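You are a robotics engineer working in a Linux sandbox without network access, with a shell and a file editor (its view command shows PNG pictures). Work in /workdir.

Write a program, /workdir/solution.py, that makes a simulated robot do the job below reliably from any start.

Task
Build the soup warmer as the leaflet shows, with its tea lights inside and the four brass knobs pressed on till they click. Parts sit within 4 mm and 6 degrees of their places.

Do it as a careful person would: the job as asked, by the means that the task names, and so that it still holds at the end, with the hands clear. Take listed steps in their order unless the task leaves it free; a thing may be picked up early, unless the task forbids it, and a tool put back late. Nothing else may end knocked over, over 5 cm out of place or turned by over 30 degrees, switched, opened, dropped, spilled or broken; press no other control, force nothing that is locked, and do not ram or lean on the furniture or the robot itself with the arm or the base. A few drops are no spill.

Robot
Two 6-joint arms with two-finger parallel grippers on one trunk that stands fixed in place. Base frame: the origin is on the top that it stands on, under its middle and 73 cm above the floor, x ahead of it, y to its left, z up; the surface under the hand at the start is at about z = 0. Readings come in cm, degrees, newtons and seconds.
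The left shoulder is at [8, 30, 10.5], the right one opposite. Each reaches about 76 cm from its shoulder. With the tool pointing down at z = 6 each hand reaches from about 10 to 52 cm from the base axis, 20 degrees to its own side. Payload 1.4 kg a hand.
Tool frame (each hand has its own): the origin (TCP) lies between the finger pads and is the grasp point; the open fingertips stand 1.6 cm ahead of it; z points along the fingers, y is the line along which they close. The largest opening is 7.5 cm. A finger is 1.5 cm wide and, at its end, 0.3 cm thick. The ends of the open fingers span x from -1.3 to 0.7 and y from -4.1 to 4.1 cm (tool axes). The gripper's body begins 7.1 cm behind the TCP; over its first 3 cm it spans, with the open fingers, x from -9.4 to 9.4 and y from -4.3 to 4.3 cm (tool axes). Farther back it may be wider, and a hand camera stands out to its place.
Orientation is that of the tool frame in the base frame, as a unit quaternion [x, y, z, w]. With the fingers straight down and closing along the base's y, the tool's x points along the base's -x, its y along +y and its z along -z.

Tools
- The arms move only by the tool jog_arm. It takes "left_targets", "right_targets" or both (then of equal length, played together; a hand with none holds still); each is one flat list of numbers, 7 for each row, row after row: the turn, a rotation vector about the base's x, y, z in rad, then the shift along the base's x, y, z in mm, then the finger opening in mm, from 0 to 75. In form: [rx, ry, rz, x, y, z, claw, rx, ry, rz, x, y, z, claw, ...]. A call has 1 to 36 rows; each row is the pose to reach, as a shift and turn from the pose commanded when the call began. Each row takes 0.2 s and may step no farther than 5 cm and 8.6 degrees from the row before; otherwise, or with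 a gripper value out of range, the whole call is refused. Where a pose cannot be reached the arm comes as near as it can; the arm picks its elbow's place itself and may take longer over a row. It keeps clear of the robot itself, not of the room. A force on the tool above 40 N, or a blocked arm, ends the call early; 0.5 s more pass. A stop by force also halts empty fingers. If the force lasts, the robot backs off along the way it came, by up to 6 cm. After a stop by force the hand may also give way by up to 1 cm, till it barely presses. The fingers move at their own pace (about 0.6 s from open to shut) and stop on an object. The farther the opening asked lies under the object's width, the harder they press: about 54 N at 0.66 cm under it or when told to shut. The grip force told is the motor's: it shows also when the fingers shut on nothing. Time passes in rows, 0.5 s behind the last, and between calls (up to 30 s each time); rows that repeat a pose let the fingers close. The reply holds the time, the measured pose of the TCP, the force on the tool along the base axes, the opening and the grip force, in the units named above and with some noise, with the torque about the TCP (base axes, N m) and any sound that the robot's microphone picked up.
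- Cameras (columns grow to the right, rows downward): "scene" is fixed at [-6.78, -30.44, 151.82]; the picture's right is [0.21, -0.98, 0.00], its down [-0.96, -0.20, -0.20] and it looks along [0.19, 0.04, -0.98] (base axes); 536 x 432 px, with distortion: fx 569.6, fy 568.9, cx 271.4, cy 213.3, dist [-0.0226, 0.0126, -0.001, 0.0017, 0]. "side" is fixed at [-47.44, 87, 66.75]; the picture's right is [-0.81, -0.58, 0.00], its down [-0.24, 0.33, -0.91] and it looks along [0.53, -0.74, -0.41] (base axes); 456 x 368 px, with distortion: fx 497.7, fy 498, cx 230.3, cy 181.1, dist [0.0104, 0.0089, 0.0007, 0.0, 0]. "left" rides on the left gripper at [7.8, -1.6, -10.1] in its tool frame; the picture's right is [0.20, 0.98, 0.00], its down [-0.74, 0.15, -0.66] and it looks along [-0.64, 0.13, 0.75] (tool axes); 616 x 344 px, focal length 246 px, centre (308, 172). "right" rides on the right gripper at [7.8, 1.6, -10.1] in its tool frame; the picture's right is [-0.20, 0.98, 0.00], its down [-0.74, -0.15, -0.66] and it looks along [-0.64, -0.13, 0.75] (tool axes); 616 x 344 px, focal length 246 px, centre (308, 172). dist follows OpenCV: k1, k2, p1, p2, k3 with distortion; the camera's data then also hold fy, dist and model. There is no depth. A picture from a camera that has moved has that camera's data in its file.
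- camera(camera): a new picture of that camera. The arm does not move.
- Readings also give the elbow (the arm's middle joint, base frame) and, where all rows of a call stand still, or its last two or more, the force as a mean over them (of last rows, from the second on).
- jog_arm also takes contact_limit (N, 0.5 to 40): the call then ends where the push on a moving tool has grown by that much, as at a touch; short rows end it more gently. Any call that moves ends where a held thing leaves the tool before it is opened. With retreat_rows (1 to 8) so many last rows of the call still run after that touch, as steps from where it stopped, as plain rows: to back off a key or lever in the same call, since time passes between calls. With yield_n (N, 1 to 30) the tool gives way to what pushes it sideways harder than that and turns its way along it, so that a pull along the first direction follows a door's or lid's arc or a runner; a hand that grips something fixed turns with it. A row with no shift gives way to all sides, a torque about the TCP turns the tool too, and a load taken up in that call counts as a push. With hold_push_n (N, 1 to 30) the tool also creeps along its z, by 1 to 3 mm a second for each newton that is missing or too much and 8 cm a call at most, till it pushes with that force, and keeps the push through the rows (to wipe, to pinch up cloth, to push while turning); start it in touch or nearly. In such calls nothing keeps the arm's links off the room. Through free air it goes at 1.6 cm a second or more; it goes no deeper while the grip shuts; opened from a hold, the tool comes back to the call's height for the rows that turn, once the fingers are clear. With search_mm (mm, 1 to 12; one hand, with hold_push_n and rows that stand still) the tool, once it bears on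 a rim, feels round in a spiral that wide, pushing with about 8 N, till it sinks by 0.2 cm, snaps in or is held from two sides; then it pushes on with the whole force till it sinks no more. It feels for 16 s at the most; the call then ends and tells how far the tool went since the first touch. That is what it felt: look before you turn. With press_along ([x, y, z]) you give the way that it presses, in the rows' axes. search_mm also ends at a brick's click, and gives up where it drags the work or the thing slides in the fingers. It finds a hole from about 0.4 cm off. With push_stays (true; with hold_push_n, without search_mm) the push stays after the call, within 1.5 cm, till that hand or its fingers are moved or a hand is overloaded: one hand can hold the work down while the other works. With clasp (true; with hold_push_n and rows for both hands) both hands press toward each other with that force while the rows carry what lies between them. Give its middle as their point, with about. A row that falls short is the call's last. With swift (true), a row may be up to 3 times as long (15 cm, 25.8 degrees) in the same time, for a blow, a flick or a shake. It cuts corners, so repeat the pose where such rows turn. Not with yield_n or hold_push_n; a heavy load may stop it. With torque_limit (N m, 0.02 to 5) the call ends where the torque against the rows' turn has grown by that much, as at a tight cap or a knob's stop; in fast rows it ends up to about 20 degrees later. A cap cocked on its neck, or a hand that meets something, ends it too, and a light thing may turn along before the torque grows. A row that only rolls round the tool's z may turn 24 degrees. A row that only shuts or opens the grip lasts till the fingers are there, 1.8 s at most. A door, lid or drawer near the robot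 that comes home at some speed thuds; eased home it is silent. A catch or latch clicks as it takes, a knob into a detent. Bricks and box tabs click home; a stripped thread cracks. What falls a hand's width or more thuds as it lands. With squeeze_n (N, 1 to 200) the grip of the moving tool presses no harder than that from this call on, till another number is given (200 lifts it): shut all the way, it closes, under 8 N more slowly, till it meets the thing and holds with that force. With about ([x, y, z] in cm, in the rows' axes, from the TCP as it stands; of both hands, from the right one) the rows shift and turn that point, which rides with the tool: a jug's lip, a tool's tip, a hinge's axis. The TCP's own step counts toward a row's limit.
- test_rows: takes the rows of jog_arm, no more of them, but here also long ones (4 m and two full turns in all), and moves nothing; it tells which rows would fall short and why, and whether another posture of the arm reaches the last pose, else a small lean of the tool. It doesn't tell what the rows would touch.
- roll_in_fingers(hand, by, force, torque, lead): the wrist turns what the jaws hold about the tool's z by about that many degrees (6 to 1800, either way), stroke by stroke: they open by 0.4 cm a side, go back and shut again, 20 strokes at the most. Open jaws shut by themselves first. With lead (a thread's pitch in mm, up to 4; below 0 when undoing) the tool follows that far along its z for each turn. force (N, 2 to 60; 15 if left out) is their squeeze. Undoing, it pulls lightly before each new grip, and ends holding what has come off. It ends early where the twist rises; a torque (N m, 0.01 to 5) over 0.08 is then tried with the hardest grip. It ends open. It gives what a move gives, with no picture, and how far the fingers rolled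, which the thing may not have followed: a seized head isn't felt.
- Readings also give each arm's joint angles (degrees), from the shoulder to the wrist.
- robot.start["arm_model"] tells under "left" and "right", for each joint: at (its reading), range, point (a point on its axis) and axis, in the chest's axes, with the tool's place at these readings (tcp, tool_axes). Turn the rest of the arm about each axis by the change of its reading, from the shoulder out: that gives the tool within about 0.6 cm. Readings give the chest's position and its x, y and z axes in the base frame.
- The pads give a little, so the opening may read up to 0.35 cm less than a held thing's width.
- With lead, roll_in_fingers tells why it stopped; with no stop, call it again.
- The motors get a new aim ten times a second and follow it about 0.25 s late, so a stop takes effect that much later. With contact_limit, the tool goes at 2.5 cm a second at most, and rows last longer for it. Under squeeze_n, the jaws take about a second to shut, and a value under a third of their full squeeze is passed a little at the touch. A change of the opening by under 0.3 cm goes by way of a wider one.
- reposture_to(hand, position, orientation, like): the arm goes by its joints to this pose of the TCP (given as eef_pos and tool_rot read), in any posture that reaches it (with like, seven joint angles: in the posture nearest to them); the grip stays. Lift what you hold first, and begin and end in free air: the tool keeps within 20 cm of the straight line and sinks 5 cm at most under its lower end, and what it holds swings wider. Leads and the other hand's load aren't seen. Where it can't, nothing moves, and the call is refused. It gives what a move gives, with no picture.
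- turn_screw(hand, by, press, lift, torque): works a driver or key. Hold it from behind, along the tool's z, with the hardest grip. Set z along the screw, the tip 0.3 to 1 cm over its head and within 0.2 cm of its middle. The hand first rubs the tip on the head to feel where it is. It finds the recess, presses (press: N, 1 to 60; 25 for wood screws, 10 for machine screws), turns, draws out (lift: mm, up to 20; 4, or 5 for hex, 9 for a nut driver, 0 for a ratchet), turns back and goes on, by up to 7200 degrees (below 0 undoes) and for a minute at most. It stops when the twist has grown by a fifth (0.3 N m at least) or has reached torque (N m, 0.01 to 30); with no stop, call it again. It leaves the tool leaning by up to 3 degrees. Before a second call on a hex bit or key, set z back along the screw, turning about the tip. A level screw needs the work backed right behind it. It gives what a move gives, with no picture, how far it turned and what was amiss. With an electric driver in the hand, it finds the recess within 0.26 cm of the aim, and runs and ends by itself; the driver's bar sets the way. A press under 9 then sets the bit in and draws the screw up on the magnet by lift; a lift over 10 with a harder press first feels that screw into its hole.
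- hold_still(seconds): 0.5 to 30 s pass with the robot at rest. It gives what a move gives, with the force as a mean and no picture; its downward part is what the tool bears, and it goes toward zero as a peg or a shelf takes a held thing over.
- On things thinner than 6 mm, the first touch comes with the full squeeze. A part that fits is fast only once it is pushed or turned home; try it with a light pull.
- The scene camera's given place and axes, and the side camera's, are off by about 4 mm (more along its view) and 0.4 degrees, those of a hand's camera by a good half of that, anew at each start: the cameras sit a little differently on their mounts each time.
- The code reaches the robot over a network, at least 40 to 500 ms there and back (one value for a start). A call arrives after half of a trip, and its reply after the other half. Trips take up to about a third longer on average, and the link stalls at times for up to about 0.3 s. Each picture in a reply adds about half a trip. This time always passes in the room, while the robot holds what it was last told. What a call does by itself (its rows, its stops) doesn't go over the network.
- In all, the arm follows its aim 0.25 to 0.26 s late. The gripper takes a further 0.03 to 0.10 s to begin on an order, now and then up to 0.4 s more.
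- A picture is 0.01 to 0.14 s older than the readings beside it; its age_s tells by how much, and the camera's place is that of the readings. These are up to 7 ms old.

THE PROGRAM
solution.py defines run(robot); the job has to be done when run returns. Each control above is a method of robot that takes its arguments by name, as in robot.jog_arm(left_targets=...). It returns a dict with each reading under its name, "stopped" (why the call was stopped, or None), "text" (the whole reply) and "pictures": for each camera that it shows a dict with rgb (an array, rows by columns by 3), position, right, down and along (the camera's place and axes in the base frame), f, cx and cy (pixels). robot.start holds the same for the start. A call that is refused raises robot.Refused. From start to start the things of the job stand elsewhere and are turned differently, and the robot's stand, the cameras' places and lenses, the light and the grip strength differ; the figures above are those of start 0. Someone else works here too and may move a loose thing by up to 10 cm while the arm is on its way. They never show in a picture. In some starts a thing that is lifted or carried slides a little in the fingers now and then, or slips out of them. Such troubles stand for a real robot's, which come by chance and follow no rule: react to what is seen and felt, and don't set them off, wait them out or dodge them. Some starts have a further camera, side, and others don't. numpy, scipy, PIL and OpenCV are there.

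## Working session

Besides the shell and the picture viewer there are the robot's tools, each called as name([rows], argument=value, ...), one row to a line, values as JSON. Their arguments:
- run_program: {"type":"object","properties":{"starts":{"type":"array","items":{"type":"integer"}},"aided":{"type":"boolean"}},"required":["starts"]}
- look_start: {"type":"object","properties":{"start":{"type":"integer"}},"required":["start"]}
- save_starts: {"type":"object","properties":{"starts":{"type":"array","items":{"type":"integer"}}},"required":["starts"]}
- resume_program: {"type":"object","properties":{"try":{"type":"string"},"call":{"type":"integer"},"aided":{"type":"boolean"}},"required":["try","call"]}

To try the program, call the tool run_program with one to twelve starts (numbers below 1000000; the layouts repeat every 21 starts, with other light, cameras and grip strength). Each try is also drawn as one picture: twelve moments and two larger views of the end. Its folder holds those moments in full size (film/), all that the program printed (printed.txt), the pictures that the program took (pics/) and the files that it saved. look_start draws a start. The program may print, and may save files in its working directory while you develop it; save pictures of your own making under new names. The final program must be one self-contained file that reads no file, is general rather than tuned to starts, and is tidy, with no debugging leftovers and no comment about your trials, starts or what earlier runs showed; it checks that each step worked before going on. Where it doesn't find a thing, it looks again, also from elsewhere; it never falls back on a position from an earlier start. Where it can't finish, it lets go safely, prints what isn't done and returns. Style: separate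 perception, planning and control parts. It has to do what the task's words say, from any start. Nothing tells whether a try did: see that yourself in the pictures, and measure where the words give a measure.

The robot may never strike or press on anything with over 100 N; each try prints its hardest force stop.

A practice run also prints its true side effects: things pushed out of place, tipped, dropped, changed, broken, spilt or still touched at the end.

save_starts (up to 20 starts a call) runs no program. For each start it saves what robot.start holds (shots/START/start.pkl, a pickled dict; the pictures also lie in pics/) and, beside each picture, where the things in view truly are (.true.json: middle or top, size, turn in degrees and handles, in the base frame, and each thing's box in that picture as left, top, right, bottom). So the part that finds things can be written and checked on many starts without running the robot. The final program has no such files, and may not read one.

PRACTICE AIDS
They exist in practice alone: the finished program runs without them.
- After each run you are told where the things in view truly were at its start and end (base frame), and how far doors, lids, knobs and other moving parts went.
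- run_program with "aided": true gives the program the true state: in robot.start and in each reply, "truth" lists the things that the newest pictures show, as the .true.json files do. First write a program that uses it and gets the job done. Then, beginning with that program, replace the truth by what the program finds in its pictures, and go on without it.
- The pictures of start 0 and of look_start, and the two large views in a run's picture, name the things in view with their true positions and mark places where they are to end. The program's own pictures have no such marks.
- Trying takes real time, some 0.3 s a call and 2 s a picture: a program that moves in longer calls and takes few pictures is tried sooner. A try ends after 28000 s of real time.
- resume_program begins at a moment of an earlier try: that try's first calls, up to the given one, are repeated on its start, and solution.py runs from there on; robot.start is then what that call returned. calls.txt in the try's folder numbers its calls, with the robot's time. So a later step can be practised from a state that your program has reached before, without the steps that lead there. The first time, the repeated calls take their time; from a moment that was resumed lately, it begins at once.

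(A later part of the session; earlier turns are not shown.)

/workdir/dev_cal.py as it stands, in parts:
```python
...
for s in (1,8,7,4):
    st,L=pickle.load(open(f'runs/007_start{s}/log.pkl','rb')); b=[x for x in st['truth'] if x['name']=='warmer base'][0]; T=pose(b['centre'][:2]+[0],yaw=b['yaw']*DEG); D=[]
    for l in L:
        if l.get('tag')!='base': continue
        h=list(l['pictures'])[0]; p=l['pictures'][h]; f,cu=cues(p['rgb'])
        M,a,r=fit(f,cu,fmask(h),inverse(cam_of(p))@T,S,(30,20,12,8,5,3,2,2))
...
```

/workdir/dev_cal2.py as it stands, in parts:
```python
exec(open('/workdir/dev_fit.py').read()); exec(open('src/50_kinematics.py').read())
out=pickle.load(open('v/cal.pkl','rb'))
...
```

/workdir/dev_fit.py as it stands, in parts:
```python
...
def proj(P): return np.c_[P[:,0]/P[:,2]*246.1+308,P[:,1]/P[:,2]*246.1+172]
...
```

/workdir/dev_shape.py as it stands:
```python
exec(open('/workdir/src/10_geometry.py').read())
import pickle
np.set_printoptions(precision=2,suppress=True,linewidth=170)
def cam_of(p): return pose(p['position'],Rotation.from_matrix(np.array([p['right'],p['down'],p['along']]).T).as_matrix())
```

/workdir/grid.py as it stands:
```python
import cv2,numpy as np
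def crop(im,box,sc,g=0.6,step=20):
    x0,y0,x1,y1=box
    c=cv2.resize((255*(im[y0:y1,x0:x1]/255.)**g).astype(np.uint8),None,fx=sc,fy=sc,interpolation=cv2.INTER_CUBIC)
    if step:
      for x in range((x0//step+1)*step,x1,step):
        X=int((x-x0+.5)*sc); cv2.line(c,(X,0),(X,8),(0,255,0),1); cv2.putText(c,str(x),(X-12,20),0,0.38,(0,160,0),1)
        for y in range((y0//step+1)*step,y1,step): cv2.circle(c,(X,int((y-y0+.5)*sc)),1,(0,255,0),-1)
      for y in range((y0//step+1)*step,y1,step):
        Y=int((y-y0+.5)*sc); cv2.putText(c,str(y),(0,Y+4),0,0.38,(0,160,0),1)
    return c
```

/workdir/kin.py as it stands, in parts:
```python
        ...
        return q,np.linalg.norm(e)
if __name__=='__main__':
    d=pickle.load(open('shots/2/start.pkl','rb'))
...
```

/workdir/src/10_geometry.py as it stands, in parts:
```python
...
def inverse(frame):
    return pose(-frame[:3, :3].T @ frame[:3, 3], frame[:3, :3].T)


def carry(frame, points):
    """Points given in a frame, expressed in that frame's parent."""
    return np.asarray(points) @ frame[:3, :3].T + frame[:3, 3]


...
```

```bash
cd /workdir; cat > dev_knobs.py <<'E'
exec(open('/workdir/dev_fit.py').read())
rows={}
for s in (1,8,7,4):
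    st,L=pickle.load(open(f'runs/007_start{s}/log.pkl','rb'))
    for l in L:
        x=l.get('tag')
        if not isinstance(x,dict): continue
        h=list(l['pictures'])[0]; p=l['pictures'][h]; u=proj(carry(inverse(cam_of(p)),[x['centre']]))[0].astype(int)
        r=40 if 'knob' in x['name'] else 56
        im=cv2.copyMakeBorder(p['rgb'][:,:,::-1],100,100,100,100,0)[u[1]+100-r:u[1]+100+r,u[0]+100-r:u[0]+100+r]
        if im.shape[:2]!=(2*r,2*r): im=np.zeros((80,80,3),np.uint8)
        im=cv2.resize(im,(176,176),interpolation=cv2.INTER_CUBIC); cv2.putText(im,f"s{s} T{x['tilt']}",(2,12),0,.45,(255,0,0))
        rows.setdefault((s,tuple(x['centre'])),[]).append(im)
R=[np.hstack((v+[np.zeros((176,176,3),np.uint8)]*5)[:5]) for v in rows.values()]
if len(R)%2: R.append(R[0]*0)
cv2.imwrite('v/a.png',np.hstack([np.vstack(R[:len(R)//2]),np.vstack(R[len(R)//2:])]))
E
python3 dev_knobs.py
```

```text
(no output)
```

View /workdir/v/a.png

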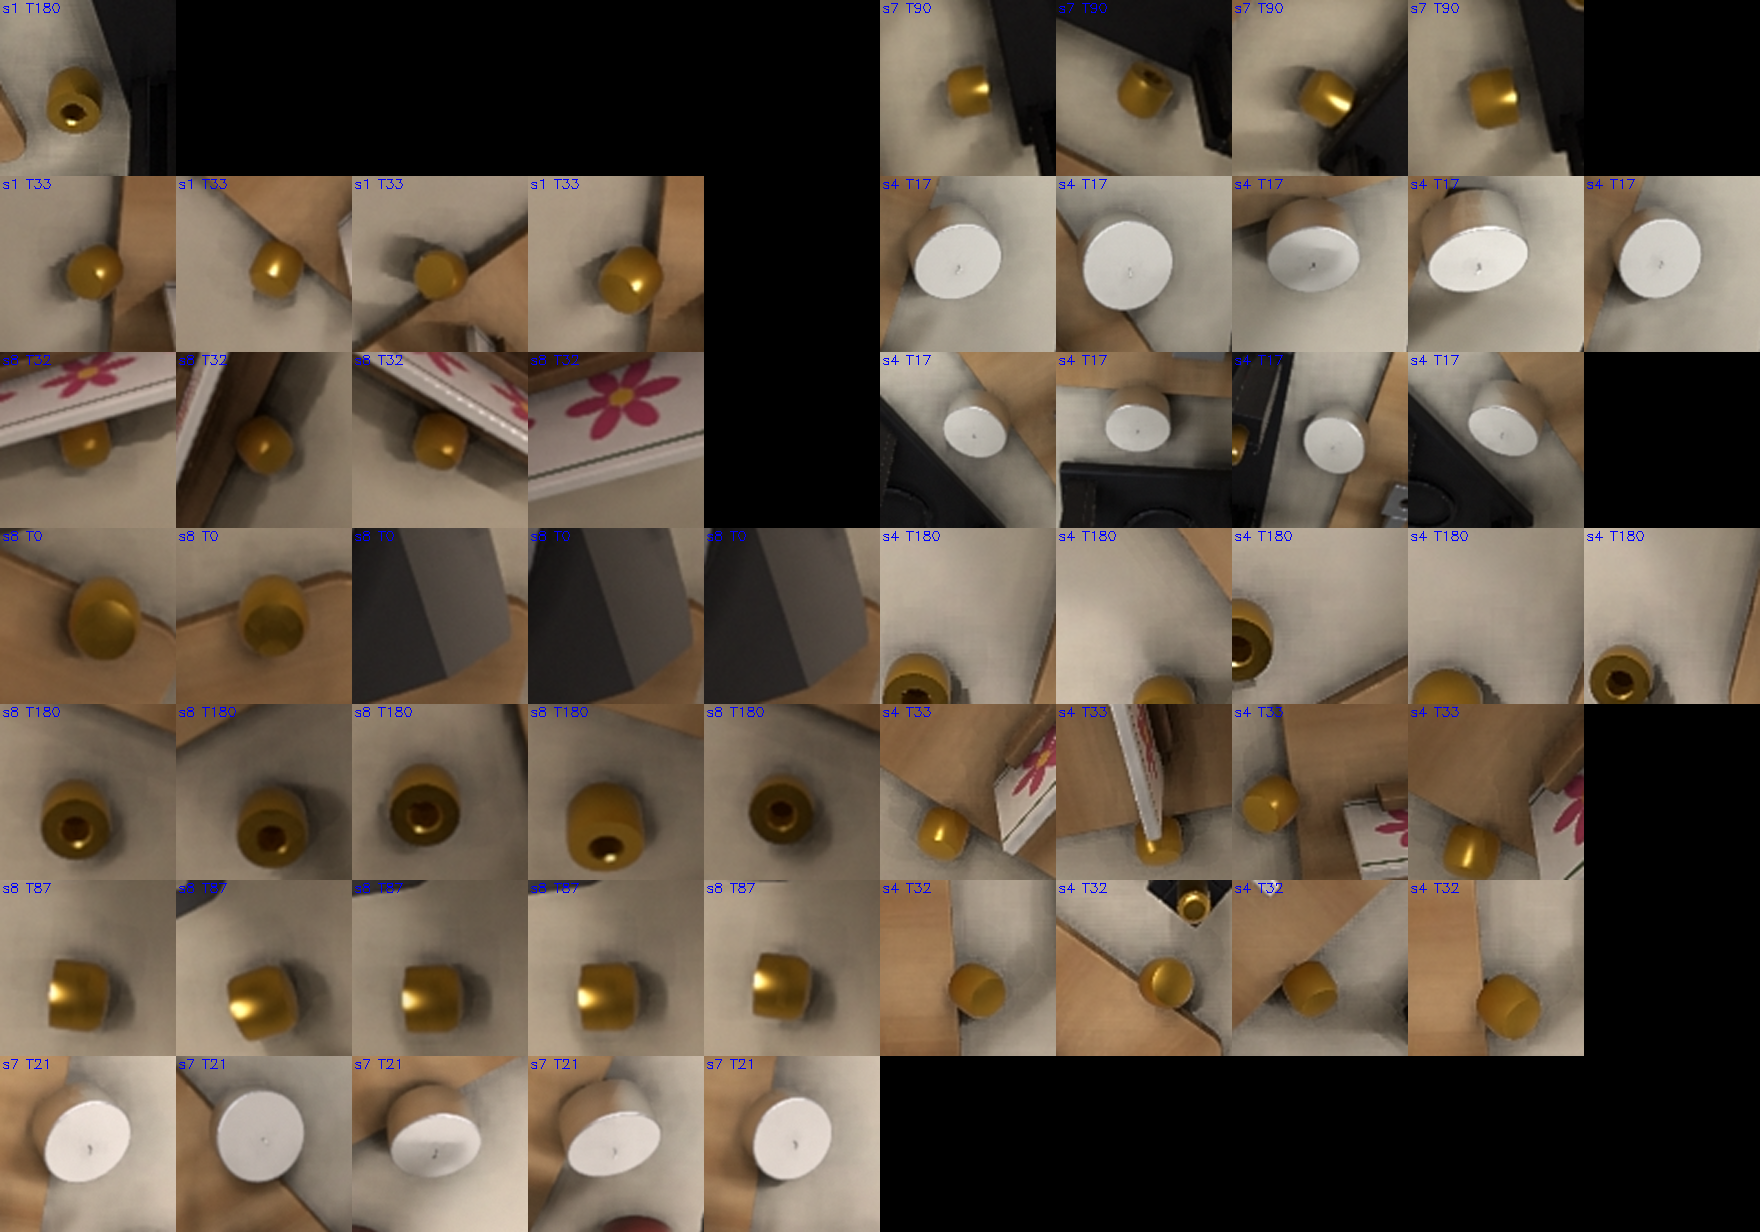

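```bash
cd /workdir; cat > dev_top.py <<'E'
exec(open('/workdir/dev_fit.py').read())
def sproj(p,P):
    C=carry(inverse(cam_of(p)),P); K=np.array([[p['f'],0,p['cx']],[0,p.get('fy',p['f']),p['cy']],[0,0,1]])
    return cv2.projectPoints(C,np.zeros(3),np.zeros(3),K,np.array(p.get('dist',np.zeros(5)),float))[0][:,0]
def back(p,uv):
    K=np.array([[p['f'],0,p['cx']],[0,p.get('fy',p['f']),p['cy']],[0,0,1]]); x=cv2.undistortPoints(np.array([[uv]],float),K,np.array(p.get('dist',np.zeros(5)),float))[0,0]
    return cam_of(p)[:3,:3]@np.r_[x,1]
def top(p,z,res=7,yc=0):
    xs=np.arange(75,-12,-1/res); ys=np.arange(yc+62,yc-62,-1/res); Y,X=np.meshgrid(ys,xs)
    u=sproj(p,np.c_[X.ravel(),Y.ravel(),np.full(X.size,z)]).reshape(*X.shape,2).astype(np.float32)
    im=cv2.remap(np.ascontiguousarray(p['rgb'][:,:,::-1]),u[...,0],u[...,1],cv2.INTER_CUBIC)
    for x in range(-10,75,5):
        cv2.putText(im,str(x),(0,int((75-x)*res)+4),0,.35,(0,255,0))
        for y in range(yc-60,yc+61,5): cv2.circle(im,(int((yc+62-y)*res),int((75-x)*res)),1,(0,255,0),-1)
    for y in range(yc-60,yc+61,10): cv2.putText(im,str(y),(int((yc+62-y)*res)-8,10),0,.35,(0,255,0))
    return im
if __name__=='__main__':
    ims=[]
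    for s,yc in ((1,20),(8,-5),(7,-15),(4,-10)):
        st,L=pickle.load(open(f'runs/007_start{s}/log.pkl','rb')); ims.append(top(L[0]['pictures']['scene'],.9,7,yc))
    cv2.imwrite('v/a.png',np.vstack([np.hstack(ims[:2]),np.hstack(ims[2:])]))
E
python3 dev_top.py
```

```text
(no output)
```

View /workdir/v/a.png

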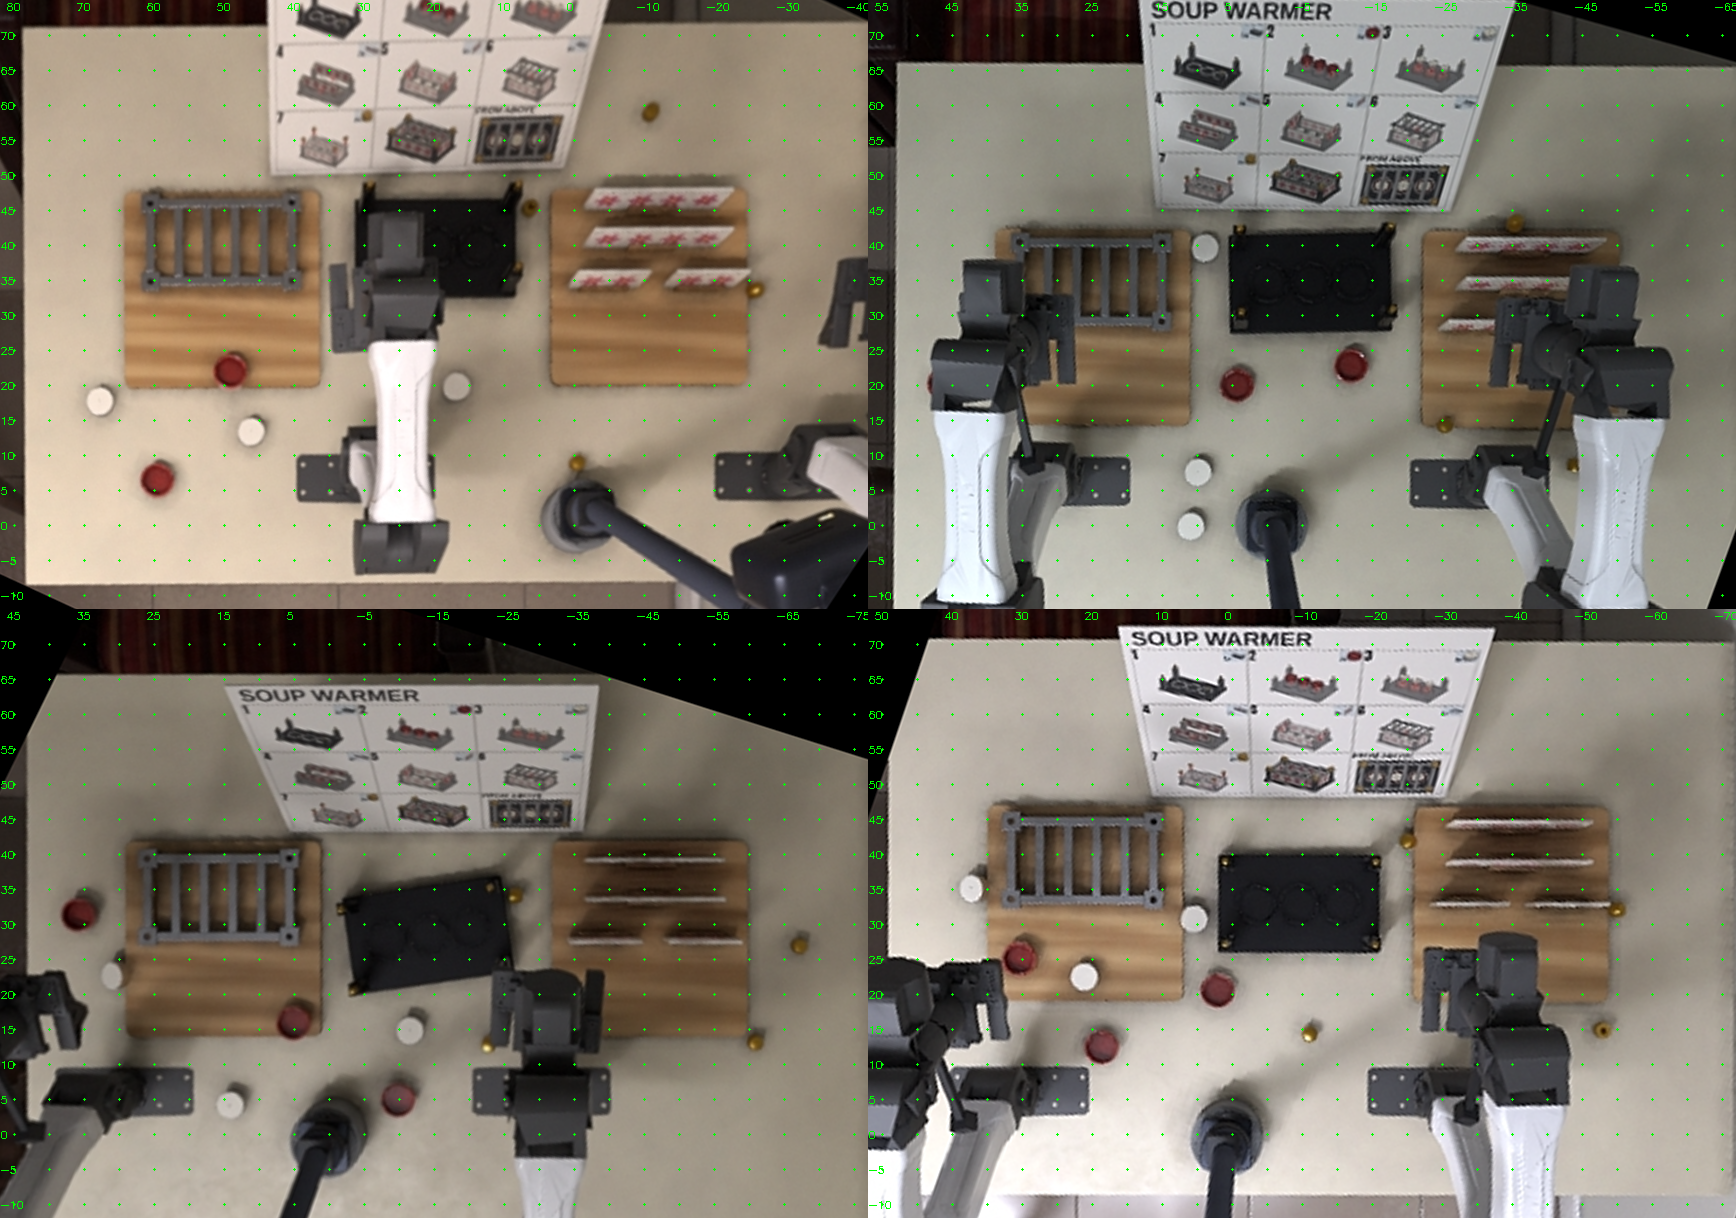

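```bash
cd /workdir && ls -la . src exp runs && cat src/10_geometry.py src/20_shapes.py src/50_kinematics.py
```

```text
.:
total 100
drwxr-xr-x  9 agent agent  4096 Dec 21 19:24 .
drwxr-xr-x 22 root  root   4096 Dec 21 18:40 ..
-rw-r--r--  1 agent agent  2698 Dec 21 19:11 dev_base.py
-rw-r--r--  1 agent agent   829 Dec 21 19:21 dev_cal.py
-rw-r--r--  1 agent agent  1755 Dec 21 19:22 dev_cal2.py
-rw-r--r--  1 agent agent  3022 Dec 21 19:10 dev_fit.py
-rw-r--r--  1 agent agent  1281 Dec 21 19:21 dev_fr.py
-rw-r--r--  1 agent agent  2044 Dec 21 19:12 dev_grate.py
-rw-r--r--  1 agent agent   942 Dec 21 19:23 dev_knobs.py
-rw-r--r--  1 agent agent   246 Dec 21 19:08 dev_shape.py
-rw-r--r--  1 agent agent  1407 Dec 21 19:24 dev_top.py
drwxr-xr-x  2 agent agent  4096 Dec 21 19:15 exp
-rw-r--r--  1 agent agent   613 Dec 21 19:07 grid.py
-rw-r--r--  1 agent agent  1853 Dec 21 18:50 kin.py
-rw-r--r--  1 agent agent   854 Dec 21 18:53 mont.py
drwxr-xr-x  2 agent agent  4096 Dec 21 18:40 pics
drwxr-xr-x 10 agent agent  4096 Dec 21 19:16 runs
drwxr-xr-x 42 agent agent  4096 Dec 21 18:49 shots
-rw-r--r--  1 agent agent 12211 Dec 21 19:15 solution.py
drwxr-xr-x  2 agent agent  4096 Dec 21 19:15 src
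drwxr-xr-x  3 agent agent  4096 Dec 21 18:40 start0
-rw-r--r--  1 agent agent   860 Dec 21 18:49 tab.py
drwxr-xr-x  2 agent agent  4096 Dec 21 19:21 v

exp:
total 20
drwxr-xr-x 2 agent agent 4096 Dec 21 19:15 .
drwxr-xr-x 9 agent agent 4096 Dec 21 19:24 ..
-rw-r--r-- 1 agent agent 2973 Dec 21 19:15 e2.py
-rw-r--r-- 1 agent agent 1371 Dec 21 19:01 lib0.py
-rw-r--r-- 1 agent agent 2231 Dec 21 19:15 lib1.py

runs:
total 40
drwxr-xr-x 10 agent agent 4096 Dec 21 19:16 .
drwxr-xr-x  9 agent agent 4096 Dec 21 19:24 ..
drwxr-xr-x  3 agent agent 4096 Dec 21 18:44 002_start1
drwxr-xr-x  4 agent agent 4096 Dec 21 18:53 004_start2
drwxr-xr-x  4 agent agent 4096 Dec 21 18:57 005_start2
drwxr-xr-x  4 agent agent 4096 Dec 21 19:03 006_start2
drwxr-xr-x  4 agent agent 4096 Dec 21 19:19 007_start1
drwxr-xr-x  4 agent agent 4096 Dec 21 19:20 007_start4
drwxr-xr-x  4 agent agent 4096 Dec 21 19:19 007_start7
drwxr-xr-x  4 agent agent 4096 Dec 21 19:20 007_start8

src:
total 28
drwxr-xr-x 2 agent agent 4096 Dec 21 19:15 .
drwxr-xr-x 9 agent agent 4096 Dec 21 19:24 ..
-rw-r--r-- 1 agent agent 2780 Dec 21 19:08 10_geometry.py
-rw-r--r-- 1 agent agent 5600 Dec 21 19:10 20_shapes.py
-rw-r--r-- 1 agent agent 4227 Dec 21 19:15 50_kinematics.py
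import itertools
import math

import cv2
import numpy as np
from scipy.optimize import linear_sum_assignment
from scipy.spatial.transform import Rotation

# =====================================================================================
# GEOMETRY: poses are 4 x 4 matrices, lengths are cm, angles are radians
# =====================================================================================

DEG = math.pi / 180
UP = np.array([0.0, 0.0, 1.0])
HANDS = ("left", "right")


def turn(vector):
    """Rotation matrix of a rotation vector."""
    return cv2.Rodrigues(np.asarray(vector, float))[0]


def turn_vector(rotation):
    """Rotation vector of a rotation matrix."""
    r = rotation
    axis = np.array([r[2, 1] - r[1, 2], r[0, 2] - r[2, 0], r[1, 0] - r[0, 1]]) / 2
    sine, cosine = math.sqrt(axis @ axis), (r[0, 0] + r[1, 1] + r[2, 2] - 1) / 2
    if cosine < -0.99:
        return Rotation.from_matrix(r).as_rotvec()
    return axis * (math.atan2(sine, cosine) / sine) if sine > 1e-9 else axis


def pose(place=(0, 0, 0), rotation=None, yaw=None):
    out = np.eye(4)
    out[:3, 3] = place
    if rotation is not None:
        out[:3, :3] = rotation
    if yaw is not None:
        out[:3, :3] = turn([0, 0, yaw]) @ out[:3, :3]
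    return out


def inverse(frame):
    return pose(-frame[:3, :3].T @ frame[:3, 3], frame[:3, :3].T)


def carry(frame, points):
    """Points given in a frame, expressed in that frame's parent."""
    return np.asarray(points) @ frame[:3, :3].T + frame[:3, 3]


def nudged(frame, step):
    """The frame shifted by step[:3] and turned by step[3:] about its origin, in its parent's axes."""
    return pose(frame[:3, 3] + step[:3], turn(step[3:]) @ frame[:3, :3])


def shifted(frame, shift):
    return pose(frame[:3, 3] + shift, frame[:3, :3])


def gap(start, end):
    """The step for which nudged(start, step) is end."""
    return np.r_[end[:3, 3] - start[:3, 3], turn_vector(end[:3, :3] @ start[:3, :3].T)]


def norm(vector):
    return float(np.linalg.norm(vector))


def unit(vectors):
    vectors = np.asarray(vectors, float)
    return vectors / np.maximum(np.linalg.norm(vectors, axis=-1, keepdims=True), 1e-9)


def wrap(angle, period=2 * math.pi):
    return (angle + period / 2) % period - period / 2


def yaw_of(frame):
    return math.atan2(frame[1, 0], frame[0, 0])


def tilt_of(frame):
    """Angle between a frame's z and the vertical."""
    return math.acos(max(-1.0, min(1.0, frame[2, 2])))


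def cross_matrix(v):
    return np.array([[0, -v[2], v[1]], [v[2], 0, -v[0]], [-v[1], v[0], 0]])


def tool_rotation(heading, pitch):
    """Fingers down, camera looking along heading, fingertips swung that way by pitch."""
    return turn([0, 0, heading]) @ turn([0, -pitch, 0]) @ np.diag([-1.0, 1.0, -1.0])


class Shape:
    """A rigid thing made of boxes (low, high, look) and upright drums (x, y, radius, low, high, look).

    The look names the colour cue by which a solid stands out from what lies behind it.
    """

    def __init__(self, boxes=(), drums=(), rims=(), spacing=0.4):
        self.boxes = [(np.minimum(a, b).astype(float), np.maximum(a, b).astype(float), look) for a, b, look in boxes]
        self.drums, self.rims, self.spacing = list(drums), list(rims), spacing
        self.lows = np.array([box[0] for box in self.boxes]).reshape(-1, 3)
        self.highs = np.array([box[1] for box in self.boxes]).reshape(-1, 3)
        self.looks = np.array([solid[-1] for solid in self.boxes + self.drums])
        parts = [edge for box in self.boxes for edge in self._box_edges(*box)]
        for x, y, radius, low, high, look in self.drums:
            parts += [self._circle(x, y, radius, z, side * UP, look) for z, side in ((low, -1), (high, 1))]
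        self.corners = [np.concatenate(column) for column in zip(*parts)]

    def _spread(self, low, high):
        count = max(2, round((high - low) / self.spacing))
        return low + (np.arange(count) + 0.5) * (high - low) / count

    def _box_edges(self, low, high, look):
        for along, a, b in ((0, 1, 2), (1, 2, 0), (2, 0, 1)):
            steps = self._spread(low[along], high[along])
            for side_a, side_b in itertools.product((-1, 1), repeat=2):
                points, tangents, face_a, face_b = np.zeros((4, len(steps), 3))
                points[:, along], tangents[:, along] = steps, 1
                points[:, a], face_a[:, a] = (high if side_a > 0 else low)[a], side_a
                points[:, b], face_b[:, b] = (high if side_b > 0 else low)[b], side_b
                yield points, tangents, face_a, face_b, np.full(len(steps), look, "U8")

    def _circle(self, x, y, radius, z, face, look):
        count = max(16, round(2 * math.pi * radius / self.spacing))
        angles = np.arange(count) * 2 * math.pi / count
        radial = np.c_[np.cos(angles), np.sin(angles), np.zeros(count)]
        return (radial * radius + (x, y, z), np.cross(UP, radial), radial, np.tile(face, (count, 1)),
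                np.full(count, look, "U8"))

    def spans(self, eye, rays):
        """For each ray and solid, where along the ray it enters and leaves (enters > leaves on a miss)."""
        rays = np.where(np.abs(rays) < 1e-9, 1e-9, rays)
        a, b = ((ends[None] - eye) / rays[:, None] for ends in (self.lows, self.highs))
        enters, leaves = [np.minimum(a, b).max(2)], [np.maximum(a, b).min(2)]
        flat = (rays[:, :2] ** 2).sum(1)
        for x, y, radius, low, high, _ in self.drums:
            offset = np.array([x, y]) - eye[:2]
            middle = rays[:, :2] @ offset / flat
            square = middle ** 2 - (offset @ offset - radius ** 2) / flat
            half = np.where(square > 0, np.sqrt(np.abs(square)), -1e9)
            a, b = (low - eye[2]) / rays[:, 2], (high - eye[2]) / rays[:, 2]
            enters.append(np.maximum(middle - half, np.minimum(a, b))[:, None])
            leaves.append(np.minimum(middle + half, np.maximum(a, b))[:, None])
        return np.hstack(enters), np.hstack(leaves)

    def hides(self, eye, points, slack=0.08):
        """Which points cannot be seen from eye because of this shape."""
        rays = points - eye
        enters, leaves = self.spans(eye, rays)
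        limit = 1 - slack / np.linalg.norm(rays, axis=1, keepdims=True)
        return ((enters < leaves) & (leaves > 0) & (enters < limit)).any(1)

    def outline(self, eye, pixel_angle):
        """Points on the edges seen from eye, with their tangents, outward directions and looks."""
        points, tangents, face_a, face_b, looks = self.corners
        keep = (((eye - points) * face_a).sum(1) > 0) != (((eye - points) * face_b).sum(1) > 0)
        parts = [(points[keep], tangents[keep], (face_a + face_b)[keep], looks[keep])]
        for x, y, radius, low, high, look in self.drums:
            distance = math.hypot(eye[0] - x, eye[1] - y)
            for side in (-1, 1) if distance > 1.5 * radius else ():
                angle = math.atan2(eye[1] - y, eye[0] - x) + side * math.acos(radius / distance)
                radial = np.array([math.cos(angle), math.sin(angle), 0])
                heights = np.linspace(low, high, max(7, round((high - low) / self.spacing)))[1:-1, None]
                parts.append((radial * radius + (x, y, 0) + heights * UP, np.tile(UP, (len(heights), 1)),
                              np.tile(radial, (len(heights), 1)), np.full(len(heights), look, "U8")))
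        points, tangents, outward, looks = (np.concatenate(column) for column in zip(*parts))
        across = unit(np.cross(tangents, points - eye))
        across *= np.sign((across * outward).sum(1, keepdims=True))
        beside = points + across * 2 * pixel_angle * np.linalg.norm(points - eye, axis=1, keepdims=True)
        enters, leaves = self.spans(eye, beside - eye)
        alike = (looks[:, None] == self.looks[None]) | (enters < 0.98)
        keep = ~((enters < leaves) & (leaves > 0) & alike).any(1) & ~self.hides(eye, points)
        parts = [(points[keep], tangents[keep], across[keep], looks[keep])]
        for x, y, radius, z, side, look in self.rims:
            points, tangents, radial, _, looks = self._circle(x, y, radius, z, side * UP, look)
            keep = np.full(len(points), (eye[2] - z) * side > 0)
            parts.append((points[keep], tangents[keep], radial[keep], looks[keep]))
        return [np.concatenate(column) for column in zip(*parts)]


# =====================================================================================
# PLANNING: kinematics, clearance, paths and grasps
# =====================================================================================

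def axis_turns(axis, angles):
    """A stack of rotations about the x (0), y (1) or z (2) axis."""
    a, b = (axis + 1) % 3, (axis + 2) % 3
    out = np.zeros((len(angles), 3, 3))
    out[:, axis, axis] = 1
    out[:, a, a] = out[:, b, b] = np.cos(angles)
    out[:, b, a], out[:, a, b] = np.sin(angles), -np.sin(angles)
    return out


class Chain:
    """One arm: a swivel, three parallel joints, a side swing and a roll."""

    JOINTS = [0, 1, 3, 4, 5, 6]
    SQUARE = np.radians([0, 0, 90, 90, 90, 0])

    def __init__(self, model, chest):
        self.limits = np.radians(model["range"])[self.JOINTS]
        points, axes = np.array(model["point"])[self.JOINTS] + chest, unit(np.array(model["axis"])[self.JOINTS])
        tool = pose(np.array(model["tcp"]) + chest, Rotation.from_matrix(np.array(model["tool_axes"]).T).as_matrix())
        for i, change in enumerate(self.SQUARE - np.radians(model["at"])[self.JOINTS]):
            move = pose(points[i], turn(axes[i] * change)) @ pose(-points[i])
            points[i + 1:], axes[i + 1:], tool = carry(move, points[i + 1:]), axes[i + 1:] @ move[:3, :3].T, move @ tool
        self.signs = np.sign([axes[0, 2], axes[1, 1], axes[2, 1], axes[3, 1], axes[4, 0], axes[5, 2]])
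        self.foot = np.array([points[0, 0], points[0, 1], 0.0])
        hub = np.array([points[5, 0], points[5, 1], points[4, 2]])
        self.links = np.diff([self.foot, points[1], points[2], points[3], hub], axis=0) * (1, 0, 1)
        self.down = tool_rotation(0, 0)
        self.hub = self.down.T @ (hub - tool[:3, 3])

    def forward(self, joints):
        """Tool poses, and the places of shoulder, elbow, wrist and hub, for rows of joint angles."""
        angles = (np.atleast_2d(joints) - self.SQUARE) * self.signs
        swivel, pitches = axis_turns(2, angles[:, 0]), np.cumsum(angles[:, 1:4], axis=1)
        frames = [swivel] + [swivel @ axis_turns(1, pitches[:, i]) for i in range(3)]
        places = self.foot + np.cumsum([frame @ link for frame, link in zip(frames, self.links)], axis=0)
        tools = np.tile(np.eye(4), (len(angles), 1, 1))
        tools[:, :3, :3] = frames[3] @ axis_turns(0, angles[:, 4]) @ axis_turns(2, angles[:, 5]) @ self.down
        tools[:, :3, 3] = places[3] - tools[:, :3, :3] @ self.hub
        return tools, places.transpose(1, 0, 2)

    def tool(self, joints):
        return self.forward(joints)[0][0]

    def solve(self, tools):
        """Joint angles for a stack of tool poses (not-a-number where the arm is too short)."""
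        tools = np.reshape(tools, (-1, 4, 4))
        hub = tools[:, :3, 3] + tools[:, :3, :3] @ self.hub - self.foot
        swivel = np.arctan2(hub[:, 1], hub[:, 0])
        rest = axis_turns(2, -swivel) @ tools[:, :3, :3] @ self.down.T
        swing, total = -np.arcsin(np.clip(rest[:, 1, 2], -1, 1)), np.arctan2(rest[:, 0, 2], rest[:, 2, 2])
        roll = np.arctan2(rest[:, 1, 0], rest[:, 1, 1])
        riser, upper, fore, drop = self.links[:, 2] + 1j * self.links[:, 0]
        wrist = hub[:, 2] + 1j * np.hypot(hub[:, 0], hub[:, 1]) - riser - drop * np.exp(1j * total)
        cosine = (abs(wrist) ** 2 - abs(upper) ** 2 - abs(fore) ** 2) / (2 * abs(upper) * abs(fore))
        elbow = np.arccos(np.where(abs(cosine) < 1, cosine, np.nan)) - np.angle(fore / upper)
        shoulder = np.angle(wrist) - np.angle(upper + fore * np.exp(1j * elbow))
        return np.c_[swivel, shoulder, elbow, total - shoulder - elbow, swing, roll] * self.signs + self.SQUARE

    def margin(self, joints):
        """How far each posture is from the nearest joint limit."""
        joints = np.atleast_2d(joints)
        return np.nan_to_num(np.minimum(joints - self.limits[:, 0], self.limits[:, 1] - joints).min(1), nan=-9.0)

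    def jacobian(self, joints):
        """Tool step (shift, turn) for each radian of each joint."""
        tools = self.forward(joints + np.vstack([np.zeros(6), np.eye(6) * 1e-5]))[0]
        return np.array([gap(tools[0], tool) for tool in tools[1:]]).T / 1e-5
```

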